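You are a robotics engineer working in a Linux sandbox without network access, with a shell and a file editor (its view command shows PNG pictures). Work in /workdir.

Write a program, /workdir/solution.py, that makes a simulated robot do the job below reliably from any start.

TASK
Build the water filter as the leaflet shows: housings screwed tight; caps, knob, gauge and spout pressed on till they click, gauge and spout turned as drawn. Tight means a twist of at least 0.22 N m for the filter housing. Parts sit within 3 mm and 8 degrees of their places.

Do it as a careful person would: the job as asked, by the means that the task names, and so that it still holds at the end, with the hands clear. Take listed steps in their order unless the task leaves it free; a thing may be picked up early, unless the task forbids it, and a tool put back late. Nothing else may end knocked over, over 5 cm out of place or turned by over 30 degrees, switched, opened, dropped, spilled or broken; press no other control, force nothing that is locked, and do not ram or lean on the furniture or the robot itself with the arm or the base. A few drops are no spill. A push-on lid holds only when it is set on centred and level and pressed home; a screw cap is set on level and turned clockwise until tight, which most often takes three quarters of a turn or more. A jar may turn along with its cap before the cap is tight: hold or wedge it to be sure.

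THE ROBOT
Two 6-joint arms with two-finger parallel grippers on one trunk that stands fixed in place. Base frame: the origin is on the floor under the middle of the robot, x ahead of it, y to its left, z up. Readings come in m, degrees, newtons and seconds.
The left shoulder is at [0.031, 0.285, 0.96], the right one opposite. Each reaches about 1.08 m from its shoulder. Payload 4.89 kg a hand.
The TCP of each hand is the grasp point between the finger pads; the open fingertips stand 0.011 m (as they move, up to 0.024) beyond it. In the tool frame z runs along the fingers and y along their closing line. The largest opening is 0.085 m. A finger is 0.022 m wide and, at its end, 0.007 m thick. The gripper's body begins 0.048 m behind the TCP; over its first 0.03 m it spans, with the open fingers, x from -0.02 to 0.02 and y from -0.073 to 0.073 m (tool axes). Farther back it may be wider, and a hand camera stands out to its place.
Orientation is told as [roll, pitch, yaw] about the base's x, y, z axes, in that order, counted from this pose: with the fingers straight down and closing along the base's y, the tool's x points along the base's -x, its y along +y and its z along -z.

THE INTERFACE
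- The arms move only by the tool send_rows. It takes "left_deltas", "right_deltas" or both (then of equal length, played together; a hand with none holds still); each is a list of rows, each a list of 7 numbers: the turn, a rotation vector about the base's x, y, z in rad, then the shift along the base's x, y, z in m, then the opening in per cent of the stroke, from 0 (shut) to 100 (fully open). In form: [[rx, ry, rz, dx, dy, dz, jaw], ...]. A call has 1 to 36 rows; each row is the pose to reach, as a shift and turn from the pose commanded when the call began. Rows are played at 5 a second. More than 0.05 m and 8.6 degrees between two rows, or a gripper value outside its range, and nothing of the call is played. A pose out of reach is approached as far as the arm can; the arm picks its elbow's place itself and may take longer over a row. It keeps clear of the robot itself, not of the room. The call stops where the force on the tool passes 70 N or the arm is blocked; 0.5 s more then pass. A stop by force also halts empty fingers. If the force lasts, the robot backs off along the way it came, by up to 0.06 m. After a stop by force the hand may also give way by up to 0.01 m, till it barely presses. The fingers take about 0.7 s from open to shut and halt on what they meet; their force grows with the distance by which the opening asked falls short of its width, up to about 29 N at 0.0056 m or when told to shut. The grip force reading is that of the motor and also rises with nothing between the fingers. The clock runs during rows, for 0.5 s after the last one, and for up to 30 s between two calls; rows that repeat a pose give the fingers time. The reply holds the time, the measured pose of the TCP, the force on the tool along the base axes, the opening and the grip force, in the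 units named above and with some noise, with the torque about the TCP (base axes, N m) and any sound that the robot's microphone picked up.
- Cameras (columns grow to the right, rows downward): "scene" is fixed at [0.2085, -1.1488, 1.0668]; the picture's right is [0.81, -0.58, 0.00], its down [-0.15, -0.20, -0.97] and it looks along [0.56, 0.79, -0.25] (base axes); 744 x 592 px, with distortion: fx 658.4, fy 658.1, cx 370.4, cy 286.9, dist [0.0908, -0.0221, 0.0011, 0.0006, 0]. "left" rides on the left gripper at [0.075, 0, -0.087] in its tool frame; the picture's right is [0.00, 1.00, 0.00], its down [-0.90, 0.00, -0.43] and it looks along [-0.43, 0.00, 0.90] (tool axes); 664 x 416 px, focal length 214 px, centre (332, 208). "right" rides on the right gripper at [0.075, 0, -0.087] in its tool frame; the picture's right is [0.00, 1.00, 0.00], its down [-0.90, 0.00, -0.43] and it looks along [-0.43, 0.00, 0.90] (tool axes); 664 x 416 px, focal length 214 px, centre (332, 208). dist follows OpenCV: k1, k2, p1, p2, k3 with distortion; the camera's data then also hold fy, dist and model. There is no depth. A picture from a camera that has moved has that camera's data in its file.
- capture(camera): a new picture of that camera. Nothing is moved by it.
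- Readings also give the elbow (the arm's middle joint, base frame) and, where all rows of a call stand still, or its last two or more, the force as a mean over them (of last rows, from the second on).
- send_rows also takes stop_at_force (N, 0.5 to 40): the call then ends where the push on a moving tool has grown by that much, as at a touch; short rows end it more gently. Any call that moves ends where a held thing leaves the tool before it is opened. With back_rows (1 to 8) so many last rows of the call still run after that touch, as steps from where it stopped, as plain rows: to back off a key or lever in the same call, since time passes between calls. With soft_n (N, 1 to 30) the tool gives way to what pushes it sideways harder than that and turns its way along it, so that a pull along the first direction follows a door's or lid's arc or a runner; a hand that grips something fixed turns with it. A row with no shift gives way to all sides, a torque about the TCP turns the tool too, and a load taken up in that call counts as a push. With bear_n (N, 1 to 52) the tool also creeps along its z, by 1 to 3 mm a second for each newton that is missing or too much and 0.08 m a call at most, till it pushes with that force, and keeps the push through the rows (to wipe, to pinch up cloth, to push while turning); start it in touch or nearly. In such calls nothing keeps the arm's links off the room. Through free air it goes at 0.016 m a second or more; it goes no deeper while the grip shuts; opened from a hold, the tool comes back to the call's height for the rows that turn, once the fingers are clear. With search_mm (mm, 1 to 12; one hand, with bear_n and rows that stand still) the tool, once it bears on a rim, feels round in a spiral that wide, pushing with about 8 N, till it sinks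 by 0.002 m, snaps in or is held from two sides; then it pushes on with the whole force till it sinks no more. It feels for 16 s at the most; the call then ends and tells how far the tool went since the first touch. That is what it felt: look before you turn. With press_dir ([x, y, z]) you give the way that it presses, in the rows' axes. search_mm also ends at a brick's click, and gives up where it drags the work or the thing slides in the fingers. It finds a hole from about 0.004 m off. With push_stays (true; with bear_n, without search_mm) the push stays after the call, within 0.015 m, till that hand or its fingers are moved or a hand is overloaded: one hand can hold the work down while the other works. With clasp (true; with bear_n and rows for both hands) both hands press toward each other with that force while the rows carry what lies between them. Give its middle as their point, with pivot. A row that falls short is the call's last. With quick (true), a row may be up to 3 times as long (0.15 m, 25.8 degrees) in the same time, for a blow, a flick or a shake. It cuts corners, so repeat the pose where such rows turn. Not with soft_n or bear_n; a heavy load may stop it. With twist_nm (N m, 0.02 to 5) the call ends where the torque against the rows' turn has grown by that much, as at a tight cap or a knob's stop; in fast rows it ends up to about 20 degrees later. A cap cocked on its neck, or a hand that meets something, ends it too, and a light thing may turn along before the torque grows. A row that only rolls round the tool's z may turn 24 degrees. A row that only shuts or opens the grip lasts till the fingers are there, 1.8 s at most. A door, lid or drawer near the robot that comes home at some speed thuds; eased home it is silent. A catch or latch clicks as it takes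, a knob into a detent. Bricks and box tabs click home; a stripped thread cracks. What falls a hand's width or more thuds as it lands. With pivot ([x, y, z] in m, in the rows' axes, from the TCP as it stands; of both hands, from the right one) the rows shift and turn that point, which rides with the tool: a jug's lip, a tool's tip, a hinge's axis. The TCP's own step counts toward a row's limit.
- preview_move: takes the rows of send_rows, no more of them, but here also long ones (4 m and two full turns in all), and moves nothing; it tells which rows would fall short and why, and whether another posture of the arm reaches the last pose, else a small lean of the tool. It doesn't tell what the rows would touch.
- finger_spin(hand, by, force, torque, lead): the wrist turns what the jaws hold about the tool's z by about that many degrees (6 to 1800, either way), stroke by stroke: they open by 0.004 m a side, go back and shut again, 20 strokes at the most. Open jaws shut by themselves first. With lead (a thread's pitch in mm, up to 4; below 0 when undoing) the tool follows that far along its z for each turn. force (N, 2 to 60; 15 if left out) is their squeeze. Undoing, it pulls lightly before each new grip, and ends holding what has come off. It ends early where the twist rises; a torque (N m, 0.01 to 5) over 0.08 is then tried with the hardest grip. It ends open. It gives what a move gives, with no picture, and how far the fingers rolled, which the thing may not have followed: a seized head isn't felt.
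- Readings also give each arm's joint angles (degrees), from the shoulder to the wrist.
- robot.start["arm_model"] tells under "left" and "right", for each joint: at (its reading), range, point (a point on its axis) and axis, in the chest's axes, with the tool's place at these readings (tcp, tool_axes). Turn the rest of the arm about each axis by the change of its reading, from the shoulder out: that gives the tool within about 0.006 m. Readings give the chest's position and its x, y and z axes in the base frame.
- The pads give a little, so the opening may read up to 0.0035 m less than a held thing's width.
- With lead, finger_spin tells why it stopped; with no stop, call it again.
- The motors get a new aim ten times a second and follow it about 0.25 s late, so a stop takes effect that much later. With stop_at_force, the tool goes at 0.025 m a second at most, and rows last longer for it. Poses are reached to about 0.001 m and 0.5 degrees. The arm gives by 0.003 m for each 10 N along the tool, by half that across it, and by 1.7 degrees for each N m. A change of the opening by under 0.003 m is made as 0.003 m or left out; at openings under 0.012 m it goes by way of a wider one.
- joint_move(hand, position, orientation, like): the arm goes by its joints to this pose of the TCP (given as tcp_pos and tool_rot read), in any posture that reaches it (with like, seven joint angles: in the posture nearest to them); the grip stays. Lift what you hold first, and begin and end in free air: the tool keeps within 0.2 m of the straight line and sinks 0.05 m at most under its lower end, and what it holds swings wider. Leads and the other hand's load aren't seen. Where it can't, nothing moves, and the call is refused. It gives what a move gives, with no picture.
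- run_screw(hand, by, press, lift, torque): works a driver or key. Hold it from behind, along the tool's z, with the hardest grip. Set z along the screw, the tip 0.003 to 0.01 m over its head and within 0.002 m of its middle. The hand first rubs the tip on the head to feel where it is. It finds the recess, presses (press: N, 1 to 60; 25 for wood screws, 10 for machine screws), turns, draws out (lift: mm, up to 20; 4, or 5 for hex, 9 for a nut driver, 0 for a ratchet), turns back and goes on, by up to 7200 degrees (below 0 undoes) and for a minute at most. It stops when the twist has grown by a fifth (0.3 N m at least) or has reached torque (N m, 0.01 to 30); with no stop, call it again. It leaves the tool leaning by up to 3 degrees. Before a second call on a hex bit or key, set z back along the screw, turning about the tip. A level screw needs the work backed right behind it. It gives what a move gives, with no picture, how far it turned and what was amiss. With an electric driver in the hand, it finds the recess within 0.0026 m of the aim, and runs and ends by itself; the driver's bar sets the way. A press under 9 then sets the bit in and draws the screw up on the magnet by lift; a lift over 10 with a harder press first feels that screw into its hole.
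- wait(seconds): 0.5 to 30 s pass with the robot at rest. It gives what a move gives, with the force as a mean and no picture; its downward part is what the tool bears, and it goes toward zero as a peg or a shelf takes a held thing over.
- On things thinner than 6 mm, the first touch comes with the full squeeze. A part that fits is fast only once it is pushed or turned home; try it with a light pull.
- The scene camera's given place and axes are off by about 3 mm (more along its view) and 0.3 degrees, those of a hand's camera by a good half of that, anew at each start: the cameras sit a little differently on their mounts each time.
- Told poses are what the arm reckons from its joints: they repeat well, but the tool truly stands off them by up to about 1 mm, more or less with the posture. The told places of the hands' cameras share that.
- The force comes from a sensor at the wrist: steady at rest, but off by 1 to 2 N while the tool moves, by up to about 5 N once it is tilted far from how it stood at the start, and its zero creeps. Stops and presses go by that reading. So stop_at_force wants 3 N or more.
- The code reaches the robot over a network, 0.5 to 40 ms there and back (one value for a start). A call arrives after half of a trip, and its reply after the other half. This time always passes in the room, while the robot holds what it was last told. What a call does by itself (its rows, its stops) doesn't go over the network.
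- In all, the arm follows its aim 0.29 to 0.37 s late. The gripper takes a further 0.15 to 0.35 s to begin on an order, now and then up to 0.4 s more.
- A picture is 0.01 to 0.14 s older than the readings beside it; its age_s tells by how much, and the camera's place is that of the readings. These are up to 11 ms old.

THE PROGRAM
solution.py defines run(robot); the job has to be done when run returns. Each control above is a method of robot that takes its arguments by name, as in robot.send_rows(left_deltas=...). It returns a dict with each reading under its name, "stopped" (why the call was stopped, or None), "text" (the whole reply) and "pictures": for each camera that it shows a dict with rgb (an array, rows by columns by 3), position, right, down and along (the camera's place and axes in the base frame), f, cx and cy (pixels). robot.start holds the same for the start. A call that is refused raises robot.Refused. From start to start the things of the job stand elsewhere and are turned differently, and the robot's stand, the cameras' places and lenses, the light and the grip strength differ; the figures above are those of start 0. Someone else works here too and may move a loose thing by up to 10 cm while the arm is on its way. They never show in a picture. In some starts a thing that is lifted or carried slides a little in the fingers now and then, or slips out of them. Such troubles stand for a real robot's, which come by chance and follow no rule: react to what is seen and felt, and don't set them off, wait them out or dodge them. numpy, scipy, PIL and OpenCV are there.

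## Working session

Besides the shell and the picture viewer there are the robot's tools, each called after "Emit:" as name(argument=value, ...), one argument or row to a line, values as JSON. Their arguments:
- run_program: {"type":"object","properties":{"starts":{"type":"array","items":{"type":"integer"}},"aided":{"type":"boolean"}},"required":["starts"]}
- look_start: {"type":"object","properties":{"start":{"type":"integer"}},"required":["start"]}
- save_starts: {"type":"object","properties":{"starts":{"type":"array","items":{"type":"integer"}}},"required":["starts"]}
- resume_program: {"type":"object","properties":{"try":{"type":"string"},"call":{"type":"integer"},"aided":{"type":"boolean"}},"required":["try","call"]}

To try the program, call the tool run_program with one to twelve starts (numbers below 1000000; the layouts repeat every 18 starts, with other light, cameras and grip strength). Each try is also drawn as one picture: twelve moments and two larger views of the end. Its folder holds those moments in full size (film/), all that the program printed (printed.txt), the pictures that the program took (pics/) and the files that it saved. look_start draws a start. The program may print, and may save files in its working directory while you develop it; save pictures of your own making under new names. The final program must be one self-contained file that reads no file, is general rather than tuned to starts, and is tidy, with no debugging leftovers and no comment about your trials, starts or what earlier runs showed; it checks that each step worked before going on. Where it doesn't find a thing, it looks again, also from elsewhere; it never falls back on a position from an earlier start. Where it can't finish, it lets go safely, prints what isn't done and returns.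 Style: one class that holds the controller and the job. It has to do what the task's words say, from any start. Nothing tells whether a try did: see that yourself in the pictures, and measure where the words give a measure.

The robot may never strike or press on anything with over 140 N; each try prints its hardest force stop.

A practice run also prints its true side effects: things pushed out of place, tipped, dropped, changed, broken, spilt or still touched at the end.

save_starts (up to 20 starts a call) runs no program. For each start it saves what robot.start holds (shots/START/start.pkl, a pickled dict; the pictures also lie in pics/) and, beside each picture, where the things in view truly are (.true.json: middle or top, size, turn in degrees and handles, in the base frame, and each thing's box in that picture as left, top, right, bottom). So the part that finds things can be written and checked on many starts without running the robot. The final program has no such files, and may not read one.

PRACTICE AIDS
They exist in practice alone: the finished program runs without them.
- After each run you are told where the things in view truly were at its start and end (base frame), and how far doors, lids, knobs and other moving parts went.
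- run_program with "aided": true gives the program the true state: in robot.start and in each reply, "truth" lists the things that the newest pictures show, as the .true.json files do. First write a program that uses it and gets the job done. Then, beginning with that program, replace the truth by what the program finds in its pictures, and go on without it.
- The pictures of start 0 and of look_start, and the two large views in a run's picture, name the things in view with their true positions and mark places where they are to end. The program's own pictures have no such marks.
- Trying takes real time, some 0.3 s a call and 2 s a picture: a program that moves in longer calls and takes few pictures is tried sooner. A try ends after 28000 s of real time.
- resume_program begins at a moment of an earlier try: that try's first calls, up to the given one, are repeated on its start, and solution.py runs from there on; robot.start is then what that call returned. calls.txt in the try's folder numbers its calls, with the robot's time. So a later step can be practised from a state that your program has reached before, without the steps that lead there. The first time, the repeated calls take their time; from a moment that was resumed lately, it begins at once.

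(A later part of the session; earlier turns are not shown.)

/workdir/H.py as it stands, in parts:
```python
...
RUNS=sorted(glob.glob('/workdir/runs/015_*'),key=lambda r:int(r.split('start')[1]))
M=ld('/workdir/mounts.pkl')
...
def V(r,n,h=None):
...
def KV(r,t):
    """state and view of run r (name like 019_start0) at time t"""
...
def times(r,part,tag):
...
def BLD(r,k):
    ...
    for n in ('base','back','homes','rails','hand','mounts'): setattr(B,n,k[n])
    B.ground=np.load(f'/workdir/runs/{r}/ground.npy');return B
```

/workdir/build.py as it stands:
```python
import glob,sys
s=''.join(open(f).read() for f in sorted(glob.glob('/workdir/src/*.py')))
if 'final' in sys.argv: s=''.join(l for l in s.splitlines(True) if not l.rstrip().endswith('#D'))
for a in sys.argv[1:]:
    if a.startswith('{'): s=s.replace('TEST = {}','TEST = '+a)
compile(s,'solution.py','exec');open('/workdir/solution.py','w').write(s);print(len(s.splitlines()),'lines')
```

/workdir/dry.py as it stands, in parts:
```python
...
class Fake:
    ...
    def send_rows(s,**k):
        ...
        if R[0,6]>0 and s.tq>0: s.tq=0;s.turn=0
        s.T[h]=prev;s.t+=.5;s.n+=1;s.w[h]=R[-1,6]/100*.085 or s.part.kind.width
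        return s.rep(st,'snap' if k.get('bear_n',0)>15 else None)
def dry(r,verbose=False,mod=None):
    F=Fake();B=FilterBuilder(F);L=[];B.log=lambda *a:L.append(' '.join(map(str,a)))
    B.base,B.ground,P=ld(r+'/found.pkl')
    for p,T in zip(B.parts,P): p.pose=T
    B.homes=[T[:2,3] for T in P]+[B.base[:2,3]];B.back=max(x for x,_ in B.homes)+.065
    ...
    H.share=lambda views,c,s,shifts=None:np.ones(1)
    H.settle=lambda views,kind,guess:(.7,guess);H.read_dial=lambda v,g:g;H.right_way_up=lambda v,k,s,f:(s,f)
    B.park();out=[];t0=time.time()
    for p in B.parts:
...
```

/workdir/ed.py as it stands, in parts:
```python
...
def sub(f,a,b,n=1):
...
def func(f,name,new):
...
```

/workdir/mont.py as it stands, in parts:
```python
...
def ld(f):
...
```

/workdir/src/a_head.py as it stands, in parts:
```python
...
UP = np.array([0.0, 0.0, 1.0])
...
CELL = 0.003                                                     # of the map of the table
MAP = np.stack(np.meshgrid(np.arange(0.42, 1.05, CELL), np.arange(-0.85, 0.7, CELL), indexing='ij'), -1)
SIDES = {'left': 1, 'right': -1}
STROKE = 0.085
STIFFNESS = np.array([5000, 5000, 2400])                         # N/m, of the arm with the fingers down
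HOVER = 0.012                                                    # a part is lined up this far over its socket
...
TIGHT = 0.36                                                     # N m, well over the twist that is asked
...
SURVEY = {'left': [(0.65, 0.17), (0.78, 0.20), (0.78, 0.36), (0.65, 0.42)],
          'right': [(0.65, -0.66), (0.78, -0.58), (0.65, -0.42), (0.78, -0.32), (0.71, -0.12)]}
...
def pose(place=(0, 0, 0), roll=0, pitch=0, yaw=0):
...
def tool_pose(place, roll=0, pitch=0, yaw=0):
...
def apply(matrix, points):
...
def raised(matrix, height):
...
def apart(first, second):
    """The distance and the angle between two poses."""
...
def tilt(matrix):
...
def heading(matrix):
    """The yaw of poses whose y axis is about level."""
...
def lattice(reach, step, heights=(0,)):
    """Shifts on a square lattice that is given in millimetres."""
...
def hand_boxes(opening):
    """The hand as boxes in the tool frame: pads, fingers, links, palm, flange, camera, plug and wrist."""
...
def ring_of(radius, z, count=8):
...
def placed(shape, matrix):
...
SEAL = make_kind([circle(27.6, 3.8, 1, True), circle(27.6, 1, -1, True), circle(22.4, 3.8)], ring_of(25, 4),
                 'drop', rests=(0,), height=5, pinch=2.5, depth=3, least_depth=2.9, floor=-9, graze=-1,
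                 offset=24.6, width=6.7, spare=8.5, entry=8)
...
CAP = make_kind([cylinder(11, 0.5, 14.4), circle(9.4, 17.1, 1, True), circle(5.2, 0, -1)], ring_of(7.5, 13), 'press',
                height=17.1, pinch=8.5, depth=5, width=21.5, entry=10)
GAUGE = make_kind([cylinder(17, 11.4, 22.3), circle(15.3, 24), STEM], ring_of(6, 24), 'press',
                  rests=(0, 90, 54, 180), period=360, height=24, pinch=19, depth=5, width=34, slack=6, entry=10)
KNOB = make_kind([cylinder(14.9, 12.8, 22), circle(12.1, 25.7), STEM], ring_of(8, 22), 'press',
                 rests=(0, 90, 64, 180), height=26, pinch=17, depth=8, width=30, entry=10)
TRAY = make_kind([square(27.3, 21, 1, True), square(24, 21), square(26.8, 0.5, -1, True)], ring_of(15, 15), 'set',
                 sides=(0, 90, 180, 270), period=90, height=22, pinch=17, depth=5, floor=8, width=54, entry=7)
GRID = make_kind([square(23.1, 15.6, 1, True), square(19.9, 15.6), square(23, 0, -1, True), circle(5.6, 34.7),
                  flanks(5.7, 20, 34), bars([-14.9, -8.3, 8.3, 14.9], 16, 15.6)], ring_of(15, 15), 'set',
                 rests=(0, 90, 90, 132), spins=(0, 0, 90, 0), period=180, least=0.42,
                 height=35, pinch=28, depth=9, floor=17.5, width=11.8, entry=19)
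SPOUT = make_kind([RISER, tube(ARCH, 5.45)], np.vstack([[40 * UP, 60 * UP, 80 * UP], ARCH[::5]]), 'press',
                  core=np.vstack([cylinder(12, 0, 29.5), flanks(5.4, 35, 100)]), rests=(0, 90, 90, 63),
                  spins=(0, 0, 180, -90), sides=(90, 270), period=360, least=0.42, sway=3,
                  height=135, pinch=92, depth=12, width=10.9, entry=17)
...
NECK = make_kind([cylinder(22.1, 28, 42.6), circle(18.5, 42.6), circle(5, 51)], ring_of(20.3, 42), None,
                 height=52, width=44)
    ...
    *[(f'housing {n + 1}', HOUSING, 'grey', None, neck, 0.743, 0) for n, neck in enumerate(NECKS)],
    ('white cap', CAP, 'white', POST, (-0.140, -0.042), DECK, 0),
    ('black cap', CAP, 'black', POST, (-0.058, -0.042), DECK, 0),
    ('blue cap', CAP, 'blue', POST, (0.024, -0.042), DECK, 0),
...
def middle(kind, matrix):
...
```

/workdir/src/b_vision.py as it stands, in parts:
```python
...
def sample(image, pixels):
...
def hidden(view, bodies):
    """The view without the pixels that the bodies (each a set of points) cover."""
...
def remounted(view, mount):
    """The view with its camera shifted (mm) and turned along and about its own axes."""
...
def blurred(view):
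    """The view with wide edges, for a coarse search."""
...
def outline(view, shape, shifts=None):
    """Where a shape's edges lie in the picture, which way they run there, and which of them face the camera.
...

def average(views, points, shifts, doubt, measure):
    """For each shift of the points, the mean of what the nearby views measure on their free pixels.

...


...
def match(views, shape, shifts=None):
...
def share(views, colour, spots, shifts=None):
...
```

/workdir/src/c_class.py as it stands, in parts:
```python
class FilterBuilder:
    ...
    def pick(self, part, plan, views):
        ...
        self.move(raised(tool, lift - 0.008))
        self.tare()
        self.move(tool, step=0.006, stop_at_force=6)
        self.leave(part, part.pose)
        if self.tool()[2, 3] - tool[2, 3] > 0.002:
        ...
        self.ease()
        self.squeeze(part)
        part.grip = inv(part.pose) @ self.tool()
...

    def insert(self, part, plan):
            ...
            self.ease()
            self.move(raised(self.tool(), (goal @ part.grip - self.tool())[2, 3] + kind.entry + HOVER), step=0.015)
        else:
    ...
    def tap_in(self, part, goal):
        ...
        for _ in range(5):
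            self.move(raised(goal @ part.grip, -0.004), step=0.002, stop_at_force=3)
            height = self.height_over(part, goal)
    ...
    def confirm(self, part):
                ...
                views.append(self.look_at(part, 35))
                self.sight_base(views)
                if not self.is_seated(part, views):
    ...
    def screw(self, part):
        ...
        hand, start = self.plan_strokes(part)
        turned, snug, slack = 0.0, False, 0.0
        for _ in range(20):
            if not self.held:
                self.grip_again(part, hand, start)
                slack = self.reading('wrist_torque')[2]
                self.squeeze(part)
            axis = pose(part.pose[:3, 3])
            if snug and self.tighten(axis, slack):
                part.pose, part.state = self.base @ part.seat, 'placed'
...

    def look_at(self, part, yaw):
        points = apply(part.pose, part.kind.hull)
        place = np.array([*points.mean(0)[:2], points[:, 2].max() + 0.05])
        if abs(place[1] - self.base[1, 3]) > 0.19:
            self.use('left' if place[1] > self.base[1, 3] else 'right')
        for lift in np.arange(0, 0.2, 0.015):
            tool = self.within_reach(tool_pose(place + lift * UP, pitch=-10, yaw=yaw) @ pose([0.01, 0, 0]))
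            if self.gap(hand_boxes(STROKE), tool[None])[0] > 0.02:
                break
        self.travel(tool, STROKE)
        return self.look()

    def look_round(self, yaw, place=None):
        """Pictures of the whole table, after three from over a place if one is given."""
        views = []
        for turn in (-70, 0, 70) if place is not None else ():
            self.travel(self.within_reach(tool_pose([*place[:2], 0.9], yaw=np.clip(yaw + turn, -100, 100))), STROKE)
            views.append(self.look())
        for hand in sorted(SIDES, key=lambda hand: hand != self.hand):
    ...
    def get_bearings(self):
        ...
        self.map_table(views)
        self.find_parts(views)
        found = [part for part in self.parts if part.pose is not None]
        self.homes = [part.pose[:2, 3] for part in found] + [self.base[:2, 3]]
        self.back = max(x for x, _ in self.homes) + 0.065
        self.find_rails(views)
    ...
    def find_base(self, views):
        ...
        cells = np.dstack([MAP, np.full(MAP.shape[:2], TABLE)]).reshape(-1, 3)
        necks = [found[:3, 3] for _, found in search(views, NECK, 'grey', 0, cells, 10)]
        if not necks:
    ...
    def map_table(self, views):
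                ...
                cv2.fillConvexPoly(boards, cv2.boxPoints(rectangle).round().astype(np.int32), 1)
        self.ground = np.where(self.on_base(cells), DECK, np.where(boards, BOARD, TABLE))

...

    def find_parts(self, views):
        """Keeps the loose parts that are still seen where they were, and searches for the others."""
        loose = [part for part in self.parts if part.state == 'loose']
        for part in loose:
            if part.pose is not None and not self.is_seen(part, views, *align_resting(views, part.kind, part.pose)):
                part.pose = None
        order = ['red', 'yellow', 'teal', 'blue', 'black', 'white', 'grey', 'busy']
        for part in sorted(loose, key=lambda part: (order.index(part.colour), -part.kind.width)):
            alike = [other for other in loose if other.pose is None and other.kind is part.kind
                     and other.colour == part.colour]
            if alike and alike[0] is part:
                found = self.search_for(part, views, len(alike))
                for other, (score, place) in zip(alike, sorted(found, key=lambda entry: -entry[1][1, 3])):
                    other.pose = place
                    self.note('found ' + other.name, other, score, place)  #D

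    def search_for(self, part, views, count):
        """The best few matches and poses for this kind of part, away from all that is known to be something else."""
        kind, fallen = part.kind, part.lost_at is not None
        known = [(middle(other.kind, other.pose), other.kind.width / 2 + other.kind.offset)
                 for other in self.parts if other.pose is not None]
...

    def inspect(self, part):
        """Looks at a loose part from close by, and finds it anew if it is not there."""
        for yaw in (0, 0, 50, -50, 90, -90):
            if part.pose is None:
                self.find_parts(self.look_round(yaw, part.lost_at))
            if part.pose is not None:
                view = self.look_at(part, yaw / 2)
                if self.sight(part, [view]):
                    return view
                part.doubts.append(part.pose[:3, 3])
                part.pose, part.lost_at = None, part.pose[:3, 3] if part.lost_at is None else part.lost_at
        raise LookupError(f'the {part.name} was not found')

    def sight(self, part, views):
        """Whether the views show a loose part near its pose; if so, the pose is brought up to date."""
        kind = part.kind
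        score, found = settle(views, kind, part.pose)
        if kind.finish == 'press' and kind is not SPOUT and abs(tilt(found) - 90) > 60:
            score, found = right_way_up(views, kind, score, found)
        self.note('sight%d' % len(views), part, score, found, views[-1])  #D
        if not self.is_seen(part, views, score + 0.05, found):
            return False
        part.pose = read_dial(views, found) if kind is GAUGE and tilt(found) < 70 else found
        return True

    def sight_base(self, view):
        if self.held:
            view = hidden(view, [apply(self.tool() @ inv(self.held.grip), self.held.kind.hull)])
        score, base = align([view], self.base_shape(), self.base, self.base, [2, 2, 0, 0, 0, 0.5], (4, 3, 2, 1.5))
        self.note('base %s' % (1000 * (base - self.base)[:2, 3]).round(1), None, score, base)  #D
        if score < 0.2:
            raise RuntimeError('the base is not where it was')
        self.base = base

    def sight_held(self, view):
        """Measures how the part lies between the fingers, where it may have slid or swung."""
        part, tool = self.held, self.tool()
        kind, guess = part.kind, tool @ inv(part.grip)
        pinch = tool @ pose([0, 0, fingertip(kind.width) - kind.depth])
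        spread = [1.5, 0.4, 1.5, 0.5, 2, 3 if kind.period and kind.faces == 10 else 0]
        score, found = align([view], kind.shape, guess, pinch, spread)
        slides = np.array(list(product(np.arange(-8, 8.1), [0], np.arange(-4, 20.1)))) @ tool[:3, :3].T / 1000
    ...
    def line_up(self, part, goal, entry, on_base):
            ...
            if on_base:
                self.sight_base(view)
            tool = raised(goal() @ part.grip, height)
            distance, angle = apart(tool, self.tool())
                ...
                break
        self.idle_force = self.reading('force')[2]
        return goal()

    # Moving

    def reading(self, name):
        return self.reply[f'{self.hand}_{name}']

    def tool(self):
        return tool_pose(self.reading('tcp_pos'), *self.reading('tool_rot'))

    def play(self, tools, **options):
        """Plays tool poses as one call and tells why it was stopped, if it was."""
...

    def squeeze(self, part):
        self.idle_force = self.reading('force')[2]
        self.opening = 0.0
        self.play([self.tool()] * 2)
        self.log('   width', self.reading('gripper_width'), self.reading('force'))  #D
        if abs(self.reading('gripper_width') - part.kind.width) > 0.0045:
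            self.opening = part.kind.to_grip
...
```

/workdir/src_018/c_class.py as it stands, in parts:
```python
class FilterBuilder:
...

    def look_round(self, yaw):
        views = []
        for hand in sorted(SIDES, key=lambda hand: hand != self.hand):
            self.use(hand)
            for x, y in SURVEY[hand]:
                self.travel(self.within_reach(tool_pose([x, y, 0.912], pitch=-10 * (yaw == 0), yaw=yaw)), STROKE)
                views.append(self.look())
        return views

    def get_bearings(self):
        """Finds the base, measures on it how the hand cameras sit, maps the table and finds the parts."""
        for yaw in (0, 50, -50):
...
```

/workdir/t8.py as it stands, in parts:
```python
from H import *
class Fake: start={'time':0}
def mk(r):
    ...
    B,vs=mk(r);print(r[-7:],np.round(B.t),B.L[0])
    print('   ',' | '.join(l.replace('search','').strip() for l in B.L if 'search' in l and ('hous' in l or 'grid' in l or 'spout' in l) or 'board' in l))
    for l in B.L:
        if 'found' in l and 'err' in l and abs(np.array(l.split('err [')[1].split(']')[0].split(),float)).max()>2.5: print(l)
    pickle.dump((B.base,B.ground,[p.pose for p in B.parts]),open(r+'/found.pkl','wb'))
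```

```bash
cd /workdir && cat > e4.py <<'EOF'
from ed import *
sub('c', "            self.move(raised(self.tool(), (goal @ part.grip - self.tool())[2, 3] + kind.entry + HOVER), step=0.015)",
         "            self.move(raised(self.tool(), kind.entry + HOVER - self.height_over(part, goal)), step=0.015)")
sub('c', "step=0.002, stop_at_force=3)", "step=0.002, stop_at_force=3.5)")
func('c', 'look_at', r'''
    def look_at(self, part, yaw):
        points = apply(part.pose, part.kind.hull)
        place = np.array([*points.mean(0)[:2], max(points[:, 2].max(), BOARD + part.kind.height) + 0.05])
        if abs(place[1] - self.base[1, 3]) > 0.19:
            self.use('left' if place[1] > self.base[1, 3] else 'right')
        return self.look_from(place, yaw)

    def look_from(self, place, yaw):
        """A picture with the open hand at this place or, if there is no room, higher up."""
        for lift in np.arange(0, 0.2, 0.015):
            tool = self.within_reach(tool_pose(place + lift * UP, pitch=-10, yaw=yaw) @ pose([0.01, 0, 0]))
            body = hand_boxes(STROKE), tool[None]
            if min(self.gap(*body)[0], self.headroom(*body)[0]) > 0.02:
                break
        self.travel(tool, STROKE)
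        return self.look()
''')
func('c', 'look_round', r'''
    def look_round(self, yaw):
        """Pictures of the whole table."""
        views = []
        for hand in sorted(SIDES, key=lambda hand: hand != self.hand):
            self.use(hand)
            for x, y in SURVEY[hand]:
                self.travel(self.within_reach(tool_pose([x, y, 0.912], pitch=-10 * (yaw == 0), yaw=yaw)), STROKE)
                views.append(self.look())
        return views
''')
sub('c', "        self.homes = [part.pose[:2, 3] for part in found] + [self.base[:2, 3]]\n",
         "        self.homes = [part.home[:2, 3] for part in found] + [self.base[:2, 3]]\n")
sub('c', "search(views, NECK, 'grey', 0, cells, 10)", "search(views, NECK, 'grey', cells, 10)")
sub('c', "        self.ground = np.where(self.on_base(cells), DECK, np.where(boards, BOARD, TABLE))",
 '''        self.tops = np.where(boards, BOARD, TABLE)
        self.shift_base(self.base)

    def shift_base(self, base):
        """Takes the base, with all that has been put on it, to be in this pose."""
        for part in self.parts:
            if part.state != 'loose':
                part.pose = base @ inv(self.base) @ part.pose
        self.base = base
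        self.ground = np.where(self.on_base(np.dstack([MAP, self.tops])), DECK, self.tops)''')
func('c', 'find_parts', r'''
    def find_parts(self, views):
        """Keeps the loose parts that are still seen where they were, and searches for the others."""
        loose = [part for part in self.parts if part.state == 'loose']
        for part in loose:
            if part.pose is not None and settle(views, part.kind, part.pose)[0] < part.kind.least - 0.2:
                self.log('   gone', part.name)  #D
                self.leave(part, part.pose)
                part.pose = None
        order = ['red', 'yellow', 'teal', 'blue', 'black', 'white', 'grey', 'busy']
        for part in sorted(loose, key=lambda part: (order.index(part.colour), -part.kind.width)):
            alike = [other for other in loose if other.pose is None and other.kind is part.kind
                     and other.colour == part.colour and (other.left_at is None or other is part)]
            if part in alike:
                found = self.search_for(part, views, len(alike))
                for other, place in zip(alike, sorted(found[:len(alike)], key=lambda place: -place[1, 3])):
                    other.pose, other.leads = place, found[len(alike):]
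                    other.home = place if other.home is None else other.home
                    self.note('found ' + other.name, other, 0, place)  #D
''')
func('c', 'search_for', r'''
    def things_like(self, part):
        """The middles and radii of the known things that could be taken for this part."""
        plain = part.colour in ('white', 'black', 'grey', 'busy')
        things = [(middle(other.kind, other.pose), other.kind.width / 2 + other.kind.offset)
                  for other in self.parts if other.pose is not None and (plain or other.colour == part.colour)]
        return things + [((self.base @ other.seat)[:3, 3], 0.008)
                         for other in self.parts if other.socket is not None and plain]

    def places_for(self, part):
        """The cells of the map, at each level that is near them, on which a missing part may rest."""
        kind = part.kind
        free = MAP[..., 0] < self.back
        if not self.homes:
            free = apply(inv(self.base), np.dstack([MAP, self.ground]))[..., 1] < 0.15
        if part.left_at is not None:
            free &= norm(MAP - part.left_at[:2], axis=2) < part.radius + kind.height / 2
        for at, size in self.things_like(part):
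            free &= norm(MAP - at[:2], axis=2) > size
        cells = []
        for level in (TABLE, BOARD, DECK, *([RAILS] if kind is SEAL else [])):
            away = cv2.distanceTransform(np.uint8(self.ground != (BOARD if level == RAILS else level)), cv2.DIST_L2, 3)
            flat = MAP[free & (away <= (kind.width / 2 + kind.offset) / CELL + 1)]
            cells.append(np.c_[flat, np.full(len(flat), level)])
        return np.vstack(cells)

    def search_for(self, part, views, count):
        """Likely poses of a missing part, the best first; the search ends where so many good ones are found."""
        kind, cells, moved = part.kind, self.places_for(part), part.left_at is not None
        found = []
        for rest in (*kind.rests, (15, 0), (30, 0), (45, 0), (65, 0)):
            for score, place in search(views, kind, part.colour, cells, count + 5, *rest):
                centre = middle(kind, place)
                score -= 0.15 * sum(norm(centre - spot) < 0.015 for spot in part.doubts)
                score -= 0.03 * (rest[0] > 0) + 0.05 * (rest not in kind.rests)
                found.append((score - 0.2 * norm((centre - part.left_at)[:2]) if moved else score, place))
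            chosen, taken = [], self.things_like(part)
            for score, place in sorted(found, key=lambda entry: -entry[0]):
                centre, radius = middle(kind, place), kind.width / 2 + kind.offset
                if score > kind.least - 0.2 and all(norm((centre - at)[:2]) > max(radius, size) for at, size in taken):
                    chosen.append((score, place))
                    taken.append((centre, radius))
            if sum(score > kind.least for score, _ in chosen) >= count and (rest == kind.rests[-1] or not moved):
                break
        self.log('   search', part.name, [(round(float(s), 2), round(tilt(p)), (1000 * middle(kind, p)).round().tolist()) for s, p in chosen[:count + 2]])  #D
        return [place for _, place in chosen[:count + 2]]
''')
func('c', 'inspect', r'''
    def inspect(self, part):
        """Views of a loose part from close by; where it is not seen, it is searched for ever farther round."""
        for yaw in (0, 0, 50, -50, 90, -90, 25):
            while part.pose is not None:
                views = self.examine(part)
                if views:
                    return views
                part.doubts.append(middle(part.kind, part.pose))
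                if part.left_at is None and not part.leads:
                    self.leave(part, part.pose)
                part.pose = part.leads.pop(0) if part.leads else None
            self.search_again(part, yaw)
        raise LookupError(f'the {part.name} was not found')

    def search_again(self, part, yaw):
        """Searches for a part round where it was left and, from the second time on, on the whole table."""
        views = []
        if part.left_at is not None:
            if abs(part.left_at[1] - self.base[1, 3]) > 0.19:
                self.use('left' if part.left_at[1] > self.base[1, 3] else 'right')
            for turn in (0, 90, -90):
                beside = pose(yaw=turn + yaw)[:3, 0] * 0.04
                views.append(self.look_from([*(part.left_at - beside)[:2], 0.87], np.clip(turn + yaw / 2, -100, 100)))
        if part.radius > 0.2:
            self.find_parts(views + self.look_round(yaw))
        else:
            part.pose, *part.leads = self.search_for(part, views, 1) or [None]
        part.radius *= 2.5

    def examine(self, part):
        """The views that show how a part lies, if they do: one if it stands untouched, or else three."""
        views = [self.look_at(part, 0)]
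        untouched = part.left_at is None and not part.doubts and tilt(part.pose) < 8
        if untouched and self.sight(part, views) and tilt(part.pose) < 8:
            return views
        views += [self.look_at(part, yaw) for yaw in (95, -95)]
        centre, guess = middle(part.kind, part.pose), part.pose
        part.pose = identify(views, part.kind, centre, self.ground_at(centre + ring_of(0.02, 0)).min())
        self.log('   identified', [(round(float(s), 2), round(tilt(p))) for s, p in sorted(FITS, key=lambda e: -e[0])[:8]])  #D
        if self.sight(part, views):
            return views
        part.pose = guess
        return None
''')
func('c', 'sight', r'''
    def sight(self, part, views):
        """Whether the views show a loose part near its pose; if so, the pose is brought up to date."""
        kind = part.kind
        if kind is CAP or kind in (GAUGE, KNOB) and not shows_yaw(CAP, part.pose):
            score, found = right_way_up(views, kind, part.pose)
            self.log('      ways', WAYS)  #D
        else:
            score, found = settle(views, kind, part.pose)
        self.note('sight%d' % len(views), part, score, found, views[-1])  #D
        if score < kind.least - 0.05 or share(views, part.colour, apply(found, kind.spots))[0] < 0.4:
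            return False
        part.pose = read_dial(views, found) if kind is GAUGE and tilt(found) < 70 else found
        return True
''')
func('c', 'is_seen', '')
func('c', 'sight_base', r'''
    def sight_base(self, views, reach=15):
        """Brings the pose of the base up to date; it is looked for within reach (mm) of where it was."""
        if self.held:
            views = [hidden(view, [apply(self.tool() @ inv(self.held.grip), self.held.kind.hull)]) for view in views]
        shape = self.base_shape()
        shown = np.any([in_sight(view, placed(shape, self.base)) for view in views], axis=0)
        shape = shape[shown] if shown.sum() > 20 else shape
        spread, reaches = [2, 2, 0, 0, 0, 0.5], (4, 3, 2, 1.5)
        score, base = align(views, shape, self.base, self.base, spread, reaches)
        self.log('      base edges', shown.sum(), '%.2f' % score)  #D
        if score < 0.3:
            starts = [self.base @ pose(yaw=yaw) for yaw in np.arange(-reach // 5, reach // 5 + 1)]
            start = scan([blurred(view) for view in views], shape[::3], starts, lattice(reach, 3))
            other, moved = align(views, shape, start, start, spread, reaches)
            self.log('      base scanned', '%.2f' % other, (1000 * (moved - self.base)[:2, 3]).round(1))  #D
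            if other > score + 0.05:
                score, base = other, moved
        self.note('base %s' % (1000 * (base - self.base)[:2, 3]).round(1), None, score, base)  #D
        if score < 0.2:
            raise RuntimeError('the base is not where it was')
        self.shift_base(base)

    def check_base(self):
        """Looks the base over from two sides, since it may have been pushed."""
        place = apply(self.base, [-0.05 - 0.08 * SIDES[self.hand], -0.035, 0.16])
        self.sight_base([self.look_from(place, yaw - 25 * SIDES[self.hand]) for yaw in (-40, 40)], reach=105)
''')
sub('b', "def average(views, points, shifts, doubt, measure):", '''def in_sight(view, shape):
    """Which of a shape's edges face the camera and are not covered."""
    pixels, _, seen = outline(view, shape)
    return seen & (sample(view.free, pixels[None])[0] > 0)


def average(views, points, shifts, doubt, measure):''')
sub('c', "        spread = [1.5, 0.4, 1.5, 0.5, 2, 3 if kind.period and kind.faces == 10 else 0]\n",
 '''        spread = [1.5, 0.4, 1.5, 0.5, 2, 3 if kind.period and kind is not TRAY else 0]
        if kind is SPOUT:
            guess = scan([view], kind.shape, [guess @ pose(yaw=yaw) for yaw in range(-24, 25, 2)], np.zeros((1, 3)))
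''')
sub('c', "                self.sight_base(view)\n", "                self.sight_base([view])\n")
sub('c', "                break\n        self.idle_force = self.reading('force')[2]\n        return goal()", "                break\n        self.tare()\n        return goal()")
func('c', 'reading', r'''
    def reading(self, name):
        return np.array(self.reply[f'{self.hand}_{name}'])

    def tare(self):
        self.idle_force, self.idle_torque = self.reading('force'), self.reading('wrist_torque')
''')
sub('c', "    def squeeze(self, part):\n        self.idle_force = self.reading('force')[2]\n", "    def squeeze(self, part):\n        self.tare()\n")
sub('c', "part.kind.width) > 0.0045:", "part.kind.width) > 0.003:")
func('c', 'ease', r'''
    def ease(self, sideways=False):
        """Moves the hand till it hardly presses down, or also sideways, any more."""
        for _ in range(3):
            push = (self.reading('force') - self.idle_force) * [sideways, sideways, 1]
            push[2] = max(push[2] - 0.5, 0)
            if norm(push) > 2:
                self.play([pose(push / STIFFNESS) @ self.tool()] * 2)
''')
sub('c', "                slack = self.reading('wrist_torque')[2]\n                self.squeeze(part)", "                self.squeeze(part)")
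sub('c', "        turned, snug, slack = 0.0, False, 0.0\n", "        snug = False\n")
sub('c', "self.tighten(axis, slack):", "self.tighten(axis):")
func('c', 'tighten', r'''
    def tighten(self, axis):
        for _ in range(14):
            self.play([axis @ pose(yaw=-2) @ inv(axis) @ self.tool()])
            self.log('   tighten %.3f' % (self.reading('wrist_torque') - self.idle_torque)[2], self.reply.get('heard'))  #D
            if abs(self.reading('wrist_torque') - self.idle_torque)[2] >= TIGHT:
                return True
        return False
''')
EOF
python3 e4.py && python3 build.py && grep -n "lost_at\|is_seen\|faces\|shows_bore" src/*.py; sed -n '/def screw/,/def grip_again/p' src/c_class.py
```

```text
1623 lines
src/a_head.py:153:    """Edge samples: place, direction, the normals of the two faces that meet there, and a radius.
    def screw(self, part):
        """Turns a housing clockwise, stroke by stroke, till it bears the twist that is asked."""
        hand, start = self.plan_strokes(part)
        snug = False
        for _ in range(20):
            if not self.held:
                self.grip_again(part, hand, start)
                self.squeeze(part)
            axis = pose(part.pose[:3, 3])
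            if snug and self.tighten(axis):
                part.pose, part.state = self.base @ part.seat, 'placed'
                self.release()
                self.withdraw(part)
                return
            arc = axis @ np.array([pose(yaw=-5 * n) for n in range(1, 34)]) @ inv(axis) @ self.tool()
            arc = arc[:np.argmin([*np.isfinite(self.costs(self.hand, part, arc, HOUSING.to_free)), False])]
            if len(arc) > 2:
                before = heading(self.tool())
                snug = bool(self.play(arc, bear_n=4, press_dir=[0, 0, -1], twist_nm=0.15))
                turned = wrap(before - heading(self.tool()) - 90) + 90
                self.log('   stroke', self.hand, round(turned), snug, self.reading('tcp_pos'), self.reading('force'), self.reading('wrist_torque'))  #D
                part.pose[2, 3] = max(part.pose[2, 3] - THREAD_PITCH * turned / 360, TABLE + part.seat[2, 3])
            self.release()
        raise RuntimeError('it does not get tight')

    def grip_again(self, part, hand, grip):
```

```bash
cd /workdir && cat > e5.py <<'EOF'
from ed import *
sub('c', "        if kind is CAP or kind in (GAUGE, KNOB) and not shows_yaw(CAP, part.pose):", "        if kind is CAP or (kind is GAUGE or kind is KNOB) and abs(tilt(part.pose) - 90) > 80:")
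sub('c', "                if part.left_at is None and not part.leads:\n", "                if part.left_at is None:\n")
sub('c', '''            for turn in (0, 90, -90):
                beside = pose(yaw=turn + yaw)[:3, 0] * 0.04
                views.append(self.look_from([*(part.left_at - beside)[:2], 0.87], np.clip(turn + yaw / 2, -100, 100)))
''', '''            views = [self.look_from([*part.left_at[:2], 0.88], turn) for turn in (-90, 0, 90)]
''')
sub('c', "            if part in alike:\n", "            if any(other is part for other in alike):\n")
sub('c', "        untouched = part.left_at is None and not part.doubts and tilt(part.pose) < 8\n        if untouched and self.sight", "        if part.left_at is None and tilt(part.pose) < 8 and self.sight")
sub('c', "        views += [self.look_at(part, yaw) for yaw in (95, -95)]\n", "        views += [self.look_at(part, yaw) for yaw in (-95, 95)]\n")
EOF
python3 e5.py && python3 - <<'EOF'
import re
s=open('/workdir/H.py').read()
s=s.replace("    B.ground=np.load(f'/workdir/runs/{r}/ground.npy');return B","    B.ground=np.load(f'/workdir/runs/{r}/ground.npy');B.tops=np.where(B.ground==DECK,TABLE,B.ground);return B")
open('/workdir/H.py','w').write(s)
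s=open('/workdir/t8.py').read()
s=s.replace("""    print('   ',' | '.join(l.replace('search','').strip() for l in B.L if 'search' in l and ('hous' in l or 'grid' in l or 'spout' in l) or 'board' in l))""",
"""    print('   ',' | '.join(l.split('[')[0].replace('search','').strip()+' '+' '.join(re.findall(r'\\((0\\.\\d+, \\d+)',l)) for l in B.L if 'search' in l and ('hous' in l or 'grid' in l or 'spout' in l)))
    old=ld(r+'/found_old.pkl')[2]
    for p,T in zip(B.parts,old):
        if p.kind is SPOUT: T=T@pose(yaw=-90)
        d,a=apart(p.pose,T)
        if d>.002 or p.kind is SPOUT and a>4: print('     differs',p.name,round(d*1000,1),round(a))""").replace("from H import *","from H import *\nimport re").replace("(B.base,B.ground,[p.pose for p in B.parts])","(B.base,B.tops,[p.pose for p in B.parts])")
open('/workdir/t8.py','w').write(s)
EOF
for r in runs/015_*; do cp $r/found.pkl $r/found_old.pkl; done
(python3 t8.py 0 > o1.txt 2>&1 &) ; python3 t8.py 1 > o2.txt 2>&1; sleep 15; cat o1.txt o2.txt
```

```text
_start2 [ 1. 12.]    base 0.55 [ 863.5 -107.7  736. ] tilt 0.0 yaw -92.4 err [-0.5 -1.7  0. ] yaw -92 tilt 0
    housing 1 0.59, 0 0.59, 0 0.55, 0 | drip grid 0.54, 0 | spout 0.57, 3 0.36, 1
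_start4 [ 2. 11.]    base 0.51 [ 730.3 -100.2  736. ] tilt 0.0 yaw -90.3 err [0.3 1.8 0. ] yaw -90 tilt 0
    housing 1 0.71, 0 0.69, 0 0.62, 0 | drip grid 0.6, 0 | spout 0.57, 3
_start6 [ 1. 12.]    base 0.52 [797.8 -59.  736. ] tilt 0.0 yaw -92.7 err [-0.2  2.   0. ] yaw -93 tilt 0
    housing 1 0.64, 0 0.6, 0 0.57, 0 | drip grid 0.48, 0 | spout 0.58, 3
_start8 [ 2. 11.]    base 0.44 [ 683.5 -109.1  736. ] tilt 0.0 yaw -94.4 err [ 1.5 -3.1  0. ] yaw -95 tilt 0
    housing 1 0.61, 0 0.61, 0 0.55, 0 | drip grid 0.5, 0 | spout 0.54, 3
start16 [ 1. 12.]    base 0.55 [ 811.7 -107.3  736. ] tilt 0.0 yaw -86.9 err [-0.3  1.7  0. ] yaw -87 tilt 0
    housing 1 0.48, 0 0.48, 0 0.47, 0 | drip grid 0.55, 0 | spout 0.52, 3
     differs spout 0.0 6
   found blue cap 0.00 [ 849.2 -594.5  718.6] tilt 0.0 yaw -0.0 err [-9.8 24.5 -0.5] yaw 12 tilt 0
start18 [ 1. 12.]    base 0.46 [768.4 -90.5 736. ] tilt 0.0 yaw -92.7 err [1.4 0.5 0. ] yaw -93 tilt 0
    housing 1 0.71, 0 0.67, 0 0.57, 0 | drip grid 0.5, 0 | spout 0.45, 2
     differs spout 0.5 5
```

```bash
cd /workdir && cat o1.txt; cat > t15.py <<'EOF'
from H import *
# single views of caps, gauge, knob at the first sight: which way up?
rows=[]
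for r in sorted(glob.glob('runs/019_*')):
    r=r[5:];out=[]
    for name in ['white cap','black cap','blue cap','gauge','knob']:
        ts=times(r,name.replace(' ',''),'sight1')
        if not ts: continue
        k,v=KV(r,ts[0]);B=BLD(r,k);p=[p for p in B.parts if p.name==name][0]
        s,f=right_way_up([v],p.kind,p.pose)
        W=sorted(WAYS,key=lambda w:w[3]);out.append('%s %s: %.2f/%.2f vs %.2f/%.2f b%.1f'%(name[:3],'INV' if tilt(f)>90 else 'up',W[0][0],W[0][1],W[1][0],W[1][1],W[1][2]))
    print(r[4:],' | '.join(out))
EOF
python3 t15.py
```

```text
start0 whi up: 0.57/0.45 vs 0.43/0.40 b-0.7 | bla up: 0.61/0.51 vs 0.51/0.40 b-0.7 | blu up: 0.66/0.53 vs 0.55/0.41 b-0.7 | gau up: 0.66/0.53 vs 0.37/0.18 b-0.7 | kno up: 0.14/0.11 vs 0.08/0.07 b-0.7
start1 whi up: 0.57/0.41 vs 0.43/0.37 b-0.7 | bla up: 0.63/0.44 vs 0.52/0.34 b-0.7 | blu up: 0.68/0.53 vs 0.58/0.48 b-0.7 | gau up: 0.62/0.51 vs 0.35/0.21 b-0.7 | kno up: 0.58/0.41 vs 0.46/0.20 b-0.7
start11 whi up: 0.55/0.42 vs 0.43/0.37 b-0.7 | bla up: 0.59/0.48 vs 0.51/0.38 b-0.7 | blu up: 0.67/0.52 vs 0.55/0.43 b-0.7 | gau up: 0.61/0.51 vs 0.37/0.21 b-0.7 | kno up: 0.62/0.45 vs 0.44/0.24 b-0.7
start13 whi up: 0.64/0.51 vs 0.46/0.44 b-0.7 | bla up: 0.68/0.55 vs 0.55/0.44 b-0.7 | blu up: 0.69/0.57 vs 0.59/0.47 b-0.7 | gau up: 0.67/0.57 vs 0.39/0.23 b-0.7 | kno up: 0.63/0.47 vs 0.48/0.23 b-0.7
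start15 whi up: 0.64/0.49 vs 0.47/0.41 b-0.7 | bla INV: 0.61/0.51 vs 0.70/0.57 b0.7 | blu up: 0.69/0.50 vs 0.56/0.37 b-0.7 | gau up: 0.64/0.55 vs 0.38/0.24 b-0.7 | kno up: 0.66/0.47 vs 0.52/0.24 b-0.7
start16 whi up: 0.62/0.48 vs 0.47/0.41 b-0.7 | bla up: 0.63/0.52 vs 0.52/0.43 b-0.7 | blu INV: 0.68/0.48 vs 0.74/0.61 b0.7 | gau up: 0.70/0.57 vs 0.40/0.25 b-0.7 | kno up: 0.65/0.50 vs 0.49/0.23 b-0.7
start17 whi up: 0.54/0.42 vs 0.44/0.39 b-0.7 | bla up: 0.64/0.53 vs 0.49/0.38 b-0.7 | blu up: 0.64/0.49 vs 0.54/0.38 b-0.7 | gau up: 0.59/0.46 vs 0.35/0.19 b-0.7 | kno up: 0.61/0.47 vs 0.47/0.20 b-0.7
start2 whi up: 0.63/0.48 vs 0.47/0.41 b-0.7 | bla up: 0.66/0.52 vs 0.57/0.45 b-0.7 | blu up: 0.70/0.57 vs 0.59/0.47 b-0.7 | gau up: 0.66/0.56 vs 0.40/0.24 b-0.7 | kno up: 0.65/0.48 vs 0.51/0.20 b-0.7
start3 whi up: 0.56/0.44 vs 0.41/0.38 b-0.7 | bla up: 0.61/0.48 vs 0.53/0.37 b-0.7 | blu up: 0.61/0.46 vs 0.53/0.36 b-0.7 | gau up: 0.62/0.51 vs 0.38/0.25 b-0.7 | kno up: 0.62/0.47 vs 0.47/0.20 b-0.7
start5 whi up: 0.64/0.48 vs 0.48/0.42 b-0.7 | bla up: 0.68/0.56 vs 0.57/0.42 b-0.7 | blu up: 0.71/0.56 vs 0.60/0.43 b-0.7 | gau up: 0.67/0.56 vs 0.41/0.23 b-0.7 | kno up: 0.64/0.45 vs 0.51/0.21 b-0.7
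start7 whi up: 0.55/0.43 vs 0.41/0.38 b-0.7 | bla up: 0.62/0.50 vs 0.51/0.37 b-0.7 | blu up: 0.66/0.52 vs 0.51/0.38 b-0.7 | gau up: 0.60/0.48 vs 0.35/0.21 b-0.7 | kno up: 0.55/0.39 vs 0.45/0.21 b-0.7
start9 
```

```bash
cd /workdir && sleep 5; cat o1.txt; grep -A14 "== knob" runs/019_start0/log.txt | cut -c1-150; grep -B3 -A12 "no longer" runs/019_start1/log.txt | cut -c1-150
```

```text
1028.4    39 == knob
1035.9    39    sight1 0.13 [ 749.  -378.9  732. ] tilt 0.0 yaw -0.0 
1074.6    44    search knob [0.85]
1074.6    44    found knob 0.85 [ 712.7 -379.5  732. ] tilt 0.0 yaw -0.0 
1084.0    44    sight1 0.63 [ 712.3 -379.2  732. ] tilt 0.0 yaw -0.0 
1084.0    44    plan right cost 1.3 lean 0 yaw -60 -> 77 [ 0.   0.  32.9] gaps 11 14
1087.7    44    sight2 0.70 [ 712.6 -379.1  732. ] tilt 0.0 yaw -0.0 
1093.2    44    width 0.03 [0.5, 0.6, -0.2]
1102.0    44    held 0.35 [ 722.9 -164.3  772.4] tilt 0.4 yaw 137.4 
1102.0    44       in hand [0.3 0.1 0.6] 0.3 deg
1102.0    44    base [-0.4  0.4] 0.29 [768.5 -91.5 736. ] tilt 0.0 yaw -92.6 err [ 0.5 -0.5  0. ] yaw -93 tilt 0
1105.5    44    * None stopped in row 8 (right hand): the force on the tool changed by as muc
1105.5    44    lowered: short 1.0 [0.6, 1.3, 0.9]
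1107.8    44    * snap None
1107.8    44    pressed 18 short -0.6 [-5.1, 2.6, 16.9] True
 963.6    38    sight1 0.58 [ 678.6 -441.5  732. ] tilt 0.0 yaw -0.0 
 963.6    38    plan right cost 1.1 lean 5 yaw 40 -> 57 [-1.1 -0.9 32.8] gaps 14 12
 966.4    38    sight2 0.35 [ 678.5 -441.6  732. ] tilt 0.0 yaw -0.0 
 966.4    38 SETBACK it is no longer where it was
 968.8    38 == knob
 971.2    38    sight1 0.10 [ 676.1 -438.2  732. ] tilt 0.0 yaw -0.0 
1008.4    43    search knob [0.85]
1008.4    43    found knob 0.85 [ 597.9 -436.6  732. ] tilt 0.0 yaw -0.0 
1017.1    43    sight1 0.61 [ 596.9 -436.2  732. ] tilt 0.0 yaw -0.0 
1017.1    43    plan right cost 2.6 lean 0 yaw -0 -> 67 [ 0.   0.  32.9] gaps 5 12
1019.4    44    sight2 0.70 [ 596.8 -436.1  732. ] tilt 0.0 yaw -0.0 
1024.3    44    width 0.03 [-0.4, -0.4, 1.1]
1030.2    44    held 0.41 [ 643.2 -227.5  773. ] tilt 0.1 yaw 66.9 
1030.2    44       in hand [-0.7  0.1  0. ] 0.5 deg
1030.2    44    base [ 0.5 -0.1] 0.28 [ 689.5 -156.2  736. ] tilt 0.0 yaw -92.9 err [-0.5 -0.2  0. ] yaw -93 tilt 0
1033.1    44    * None stopped in row 6 (right hand): the force on the tool changed by as muc
```

```bash
cd /workdir && ps aux | grep t8 | head -3; python3 t8.py 0 > o1.txt 2>&1; cat o1.txt
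```

```text
agent     5433  0.0  0.0   4320  2640 ?        S    04:36   0:00 grep t8
_start1 [ 2. 10.]    base 0.57 [ 687.2 -155.1  736. ] tilt 0.0 yaw -92.3 err [-1.8  0.9  0. ] yaw -92 tilt 0
    housing 1 0.72, 0 0.67, 0 0.65, 0 | drip grid 0.52, 0 | spout 0.52, 3
_start3 [  1. 114.]    base 0.45 [760.2 -52.7 736. ] tilt 0.0 yaw -90.0 err [ 0.2 -2.7  0. ] yaw -90 tilt 0
    housing 1 0.65, 0 0.6, 0 0.53, 0 | drip grid 0.46, 0 | spout 
Traceback (most recent call last):
  File "/workdir/t8.py", line 20, in <module>
    d,a=apart(p.pose,T)
        ~~~~~^^^^^^^^^^
  File "/workdir/src/a_head.py", line 59, in apart
    turn = Rotation.from_matrix(first[:3, :3] @ second[:3, :3].T)
                                ~~~~~^^^^^^^^
TypeError: 'NoneType' object is not subscriptable
```

```bash
cd /workdir && python3 - <<'EOF'
s=open('dry.py').read()
s=s.replace("    B.base,B.ground,P=ld(r+'/found.pkl')\n    for p,T in zip(B.parts,P): p.pose=T","    B.base,B.tops,P=ld(r+'/found.pkl');B.shift_base(B.base)\n    for p,T in zip(B.parts,P): p.pose=p.home=T")
s=s.replace("H.right_way_up=lambda v,k,s,f:(s,f)","H.right_way_up=lambda v,k,f:(.7,f)\n    H.scan=lambda views,shape,starts,shifts,cost=0:starts[len(starts)//2]\n    def ident(views,kind,c,l): return F.part.pose\n    H.identify=ident")
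open('dry.py','w').write(s)
EOF
python3 dry.py 0 2 > o1.txt 2>&1 & python3 dry.py 1 2 > o2.txt 2>&1; wait; cat o1.txt o2.txt
```

```text
Still running in the background as job /tmp/bash_jobs.1000/fa74812f2961 (pid 5450).
```

```bash
cd /workdir && cat o1.txt o2.txt; ps aux | grep dry | head
```

```text
white cap: it does not go home.
white cap: it does not go home.
white cap: there is no way to grip it.
white cap: there is no way to grip it.
white cap: there is no way to grip it.
white cap: there is no way to grip it.
white cap: there is no way to grip it.
white cap: there is no way to grip it.
white cap: there is no way to grip it.
white cap: there is no way to grip it.
white cap: there is no way to grip it.
white cap: there is no way to grip it.
white cap: there is no way to grip it.
white cap: there is no way to grip it.
black cap: it does not go home.
black cap: it does not go home.
black cap: there is no way to grip it.
black cap: there is no way to grip it.
black cap: there is no way to grip it.
black cap: there is no way to grip it.
black cap: there is no way to grip it.
black cap: there is no way to grip it.
black cap: there is no way to grip it.
black cap: there is no way to grip it.
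black cap: there is no way to grip it.
black cap: there is no way to grip it.
black cap: there is no way to grip it.
black cap: there is no way to grip it.
blue cap: it does not go home.
blue cap: it does not go home.
blue cap: there is no way to grip it.
blue cap: there is no way to grip it.
blue cap: there is no way to grip it.
blue cap: there is no way to grip it.
blue cap: there is no way to grip it.
blue cap: there is no way to grip it.
blue cap: there is no way to grip it.
blue cap: there is no way to grip it.
blue cap: there is no way to grip it.
blue cap: there is no way to grip it.
blue cap: there is no way to grip it.
blue cap: there is no way to grip it.
gauge: it does not go home.
gauge: it does not go home.
gauge: it does not go home.
gauge: it does not go home.
gauge: it does not go home.
gauge: there is no way to grip it.
gauge: there is no way to grip it.
gauge: there is no way to grip it.
gauge: there is no way to grip it.
gauge: there is no way to grip it.
gauge: there is no way to grip it.
gauge: there is no way to grip it.
gauge: there is no way to grip it.
gauge: there is no way to grip it.
knob: it does not go home.
knob: it does not go home.
knob: there is no way to grip it.
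knob: there is no way to grip it.
knob: there is no way to grip it.
knob: there is no way to grip it.
knob: there is no way to grip it.
knob: there is no way to grip it.
knob: there is no way to grip it.
knob: there is no way to grip it.
knob: there is no way to grip it.
knob: there is no way to grip it.
knob: there is no way to grip it.
knob: there is no way to grip it.
spout: it does not go home.
spout: it does not go home.
spout: it does not go home.
spout: it does not go home.
spout: it does not go home.
spout: it does not go home.
spout: it does not go home.
spout: it does not go home.
spout: it does not go home.
spout: it does not go home.
spout: it does not go home.
spout: it does not go home.
spout: it does not go home.
spout: it does not go home.
_start1 4102s 1640 calls cpu 301: R0!5.0(4,5) R0!5.0(4,5) R0!5.0(4,5) L0 L0 L0 L0 L0 L0 L0/7 L0/7 R0/7 FAIL white cap the white cap could not be fitted ['      ways []', '   sight3 0.70 [ 679.4 -494.9  707.6] tilt 0.0 yaw 0.0 ', 'SETBACK there is no way to grip it'] FAIL black cap the black cap could not be fitted ['      ways []', '   sight3 0.70 [ 687.5 -656.3  698.5] tilt 0.0 yaw 0.0 ', 'SETBACK there is no way to grip it'] FAIL blue cap the blue cap could not be fitted ['      ways []', '   sight3 0.70 [ 744.4 -572.9  707.6] tilt 0.0 yaw 0.0 ', 'SETBACK there is no way to grip it'] FAIL gauge the gauge could not be fitted ['      ways []', '   sight3 0.70 [600.  98. 701.] tilt 0.0 yaw -62.3 ', 'SETBACK there is no way to grip it'] FAIL knob the knob could not be fitted ['      ways []', '   sight3 0.70 [ 679.5 -441.6  712. ] tilt 0.0 yaw -0.0 ', 'SETBACK there is no way to grip it'] R20!5.7(10,4) R0 FAIL spout the spout could not be fitted ['   base [0. 0.] 0.70 [ 688.3 -155.8  736. ] tilt 0.0 yaw -92.3 ', '   lowered: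 short -4.0 [0 0 0]', 'SETBACK it does not go home']
white cap: it does not go home.
white cap: it does not go home.
white cap: there is no way to grip it.
white cap: there is no way to grip it.
white cap: there is no way to grip it.
white cap: there is no way to grip it.
white cap: there is no way to grip it.
white cap: there is no way to grip it.
white cap: there is no way to grip it.
white cap: there is no way to grip it.
white cap: there is no way to grip it.
white cap: there is no way to grip it.
white cap: there is no way to grip it.
white cap: there is no way to grip it.
black cap: it does not go home.
black cap: it does not go home.
black cap: there is no way to grip it.
black cap: there is no way to grip it.
black cap: there is no way to grip it.
black cap: there is no way to grip it.
black cap: there is no way to grip it.
black cap: there is no way to grip it.
black cap: there is no way to grip it.
black cap: there is no way to grip it.
black cap: there is no way to grip it.
black cap: there is no way to grip it.
black cap: there is no way to grip it.
black cap: there is no way to grip it.
blue cap: it does not go home.
blue cap: it does not go home.
blue cap: there is no way to grip it.
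blue cap: there is no way to grip it.
blue cap: there is no way to grip it.
blue cap: there is no way to grip it.
blue cap: there is no way to grip it.
blue cap: there is no way to grip it.
blue cap: there is no way to grip it.
blue cap: there is no way to grip it.
blue cap: there is no way to grip it.
blue cap: there is no way to grip it.
blue cap: there is no way to grip it.
blue cap: there is no way to grip it.
gauge: it does not go home.
gauge: it does not go home.
gauge: it does not go home.
gauge: it does not go home.
gauge: it does not go home.
gauge: there is no way to grip it.
gauge: there is no way to grip it.
gauge: there is no way to grip it.
gauge: there is no way to grip it.
gauge: there is no way to grip it.
gauge: there is no way to grip it.
gauge: there is no way to grip it.
gauge: there is no way to grip it.
gauge: there is no way to grip it.
knob: it does not go home.
knob: it does not go home.
knob: there is no way to grip it.
knob: there is no way to grip it.
knob: there is no way to grip it.
knob: there is no way to grip it.
knob: there is no way to grip it.
knob: there is no way to grip it.
knob: there is no way to grip it.
knob: there is no way to grip it.
knob: there is no way to grip it.
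knob: there is no way to grip it.
knob: there is no way to grip it.
knob: there is no way to grip it.
spout: it does not go home.
spout: it does not go home.
spout: it does not go home.
spout: it does not go home.
spout: it does not go home.
spout: it does not go home.
spout: it does not go home.
spout: it does not go home.
spout: it does not go home.
spout: it does not go home.
spout: it does not go home.
spout: it does not go home.
spout: it does not go home.
spout: it does not go home.
_start2 4172s 1670 calls cpu 294: R10!7.4(3,2) R0!5.3(4,5) R0!5.0(4,5) L10 L15 L25 L10 L15!4.0(33,7) R5 L10/9 L20/9 L30/8 FAIL white cap the white cap could not be fitted ['      ways []', '   sight3 0.70 [ 830.8 -444.6  707.6] tilt 0.0 yaw -0.0 ', 'SETBACK there is no way to grip it'] FAIL black cap the black cap could not be fitted ['      ways []', '   sight3 0.70 [ 791.9 -627.8  698.5] tilt 0.0 yaw -0.0 ', 'SETBACK there is no way to grip it'] FAIL blue cap the blue cap could not be fitted ['      ways []', '   sight3 0.70 [ 830.5 -494.8  707.6] tilt 0.0 yaw 0.0 ', 'SETBACK there is no way to grip it'] FAIL gauge the gauge could not be fitted ['      ways []', '   sight3 0.70 [756. 170. 701.] tilt 0.0 yaw 37.6 ', 'SETBACK there is no way to grip it'] FAIL knob the knob could not be fitted ['      ways []', '   sight3 0.70 [ 829.5 -391.8  712. ] tilt 0.0 yaw -0.0 ', 'SETBACK there is no way to grip it'] R20!5.8(10,4) R0 FAIL spout the spout could not be fitted ['   base [0. 0.] 0.70 [ 864.  -105.9  736. ] tilt 0.0 yaw -92.4 ', '   lowered: short -4.0 [0 0 0]', 'SETBACK it does not go home']
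agent     5576  0.0  0.0   4320  2640 ?        S    04:48   0:00 grep dry
```

```bash
cd /workdir && kill -- -$(cat /tmp/bash_jobs.1000/fa74812f2961/pid); python3 - <<'EOF'
s=open('dry.py').read()
s=s.replace("        s.T[h]=prev;s.t+=.5","        if 'stop_at_force' in k and R[0,6]==0: prev=raised(prev,.01 if k['stop_at_force']==3.5 and s.part.kind is not GRID else .004)\n        s.T[h]=prev;s.t+=.5")
s=s.replace("B.park();out=[]","H.print=lambda *a:None;B.park();out=[]")
open('dry.py','w').write(s)
EOF
cat > t16.py <<'EOF'
from H import *
for r in RUNS:
    vs=[remounted(V(r,n),M[r[9:]][n[1]]) for n in ['sl%d'%k for k in range(4)]+['sr%d'%k for k in range(5)]]
    base,_,P=ld(r+'/found_old.pkl');T=P[-1]@pose(yaw=-90)
    s,F=align_resting(vs,SPOUT,T)
    beside=match(vs,placed(SPOUT.shape,F),ring_of(.007,0,24)).max()
    cells=np.array([[*T[:2,3],T[2,3]]])+lattice(30,3);anchor=40*UP/1000
    gate=share(vs,'busy',np.zeros((1,3)),cells+anchor);i=len(cells)//2
    print(r[-7:],'%.2f beside %.2f'%(s,beside),'gate %.2f'%gate[i],'spots %.2f'%share(vs,'busy',apply(F,SPOUT.spots))[0],'core %.2f'%match(vs,placed(SPOUT.core[::2],pose(T[:3,3])))[0],T[:3,3],'%.0f %.0f tilt %.1f'%(heading(T),heading(F),tilt(F)))
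EOF
python3 t16.py
```

```text
_start1 0.53 beside 0.26 gate 0.97 spots 0.97 core 0.39 [ 0.75 -0.38  0.72] 180 -180 tilt 3.1
_start2 0.57 beside 0.30 gate 0.95 spots 0.95 core 0.40 [ 0.9  -0.33  0.72] -180 -179 tilt 2.8
_start3 0.58 beside 0.26 gate 0.95 spots 0.96 core 0.39 [ 0.81 -0.28  0.72] 178 178 tilt 3.2
_start4 0.57 beside 0.26 gate 0.96 spots 0.97 core 0.42 [ 0.78 -0.33  0.72] 177 177 tilt 3.0
_start5 0.52 beside 0.25 gate 0.96 spots 0.97 core 0.38 [ 0.75 -0.33  0.72] 179 -180 tilt 3.3
_start6 0.58 beside 0.34 gate 0.95 spots 0.95 core 0.45 [ 0.85 -0.28  0.72] 179 -180 tilt 2.7
_start7 0.53 beside 0.26 gate 0.95 spots 0.93 core 0.33 [ 0.8  -0.18  0.72] -180 -179 tilt 2.8
_start8 0.54 beside 0.23 gate 0.96 spots 0.97 core 0.36 [ 0.74 -0.33  0.72] -180 -179 tilt 3.2
start15 0.52 beside 0.23 gate 0.97 spots 0.97 core 0.39 [ 0.75 -0.38  0.72] 180 -180 tilt 2.9
start16 0.58 beside 0.26 gate 0.96 spots 0.96 core 0.41 [ 0.85 -0.33  0.72] -180 -179 tilt 3.0
start17 0.52 beside 0.19 gate 0.96 spots 0.95 core 0.37 [ 0.77 -0.24  0.72] 180 -180 tilt 2.9
start18 0.52 beside 0.25 gate 0.96 spots 0.96 core 0.36 [ 0.81 -0.32  0.72] -175 -175 tilt 2.3
```

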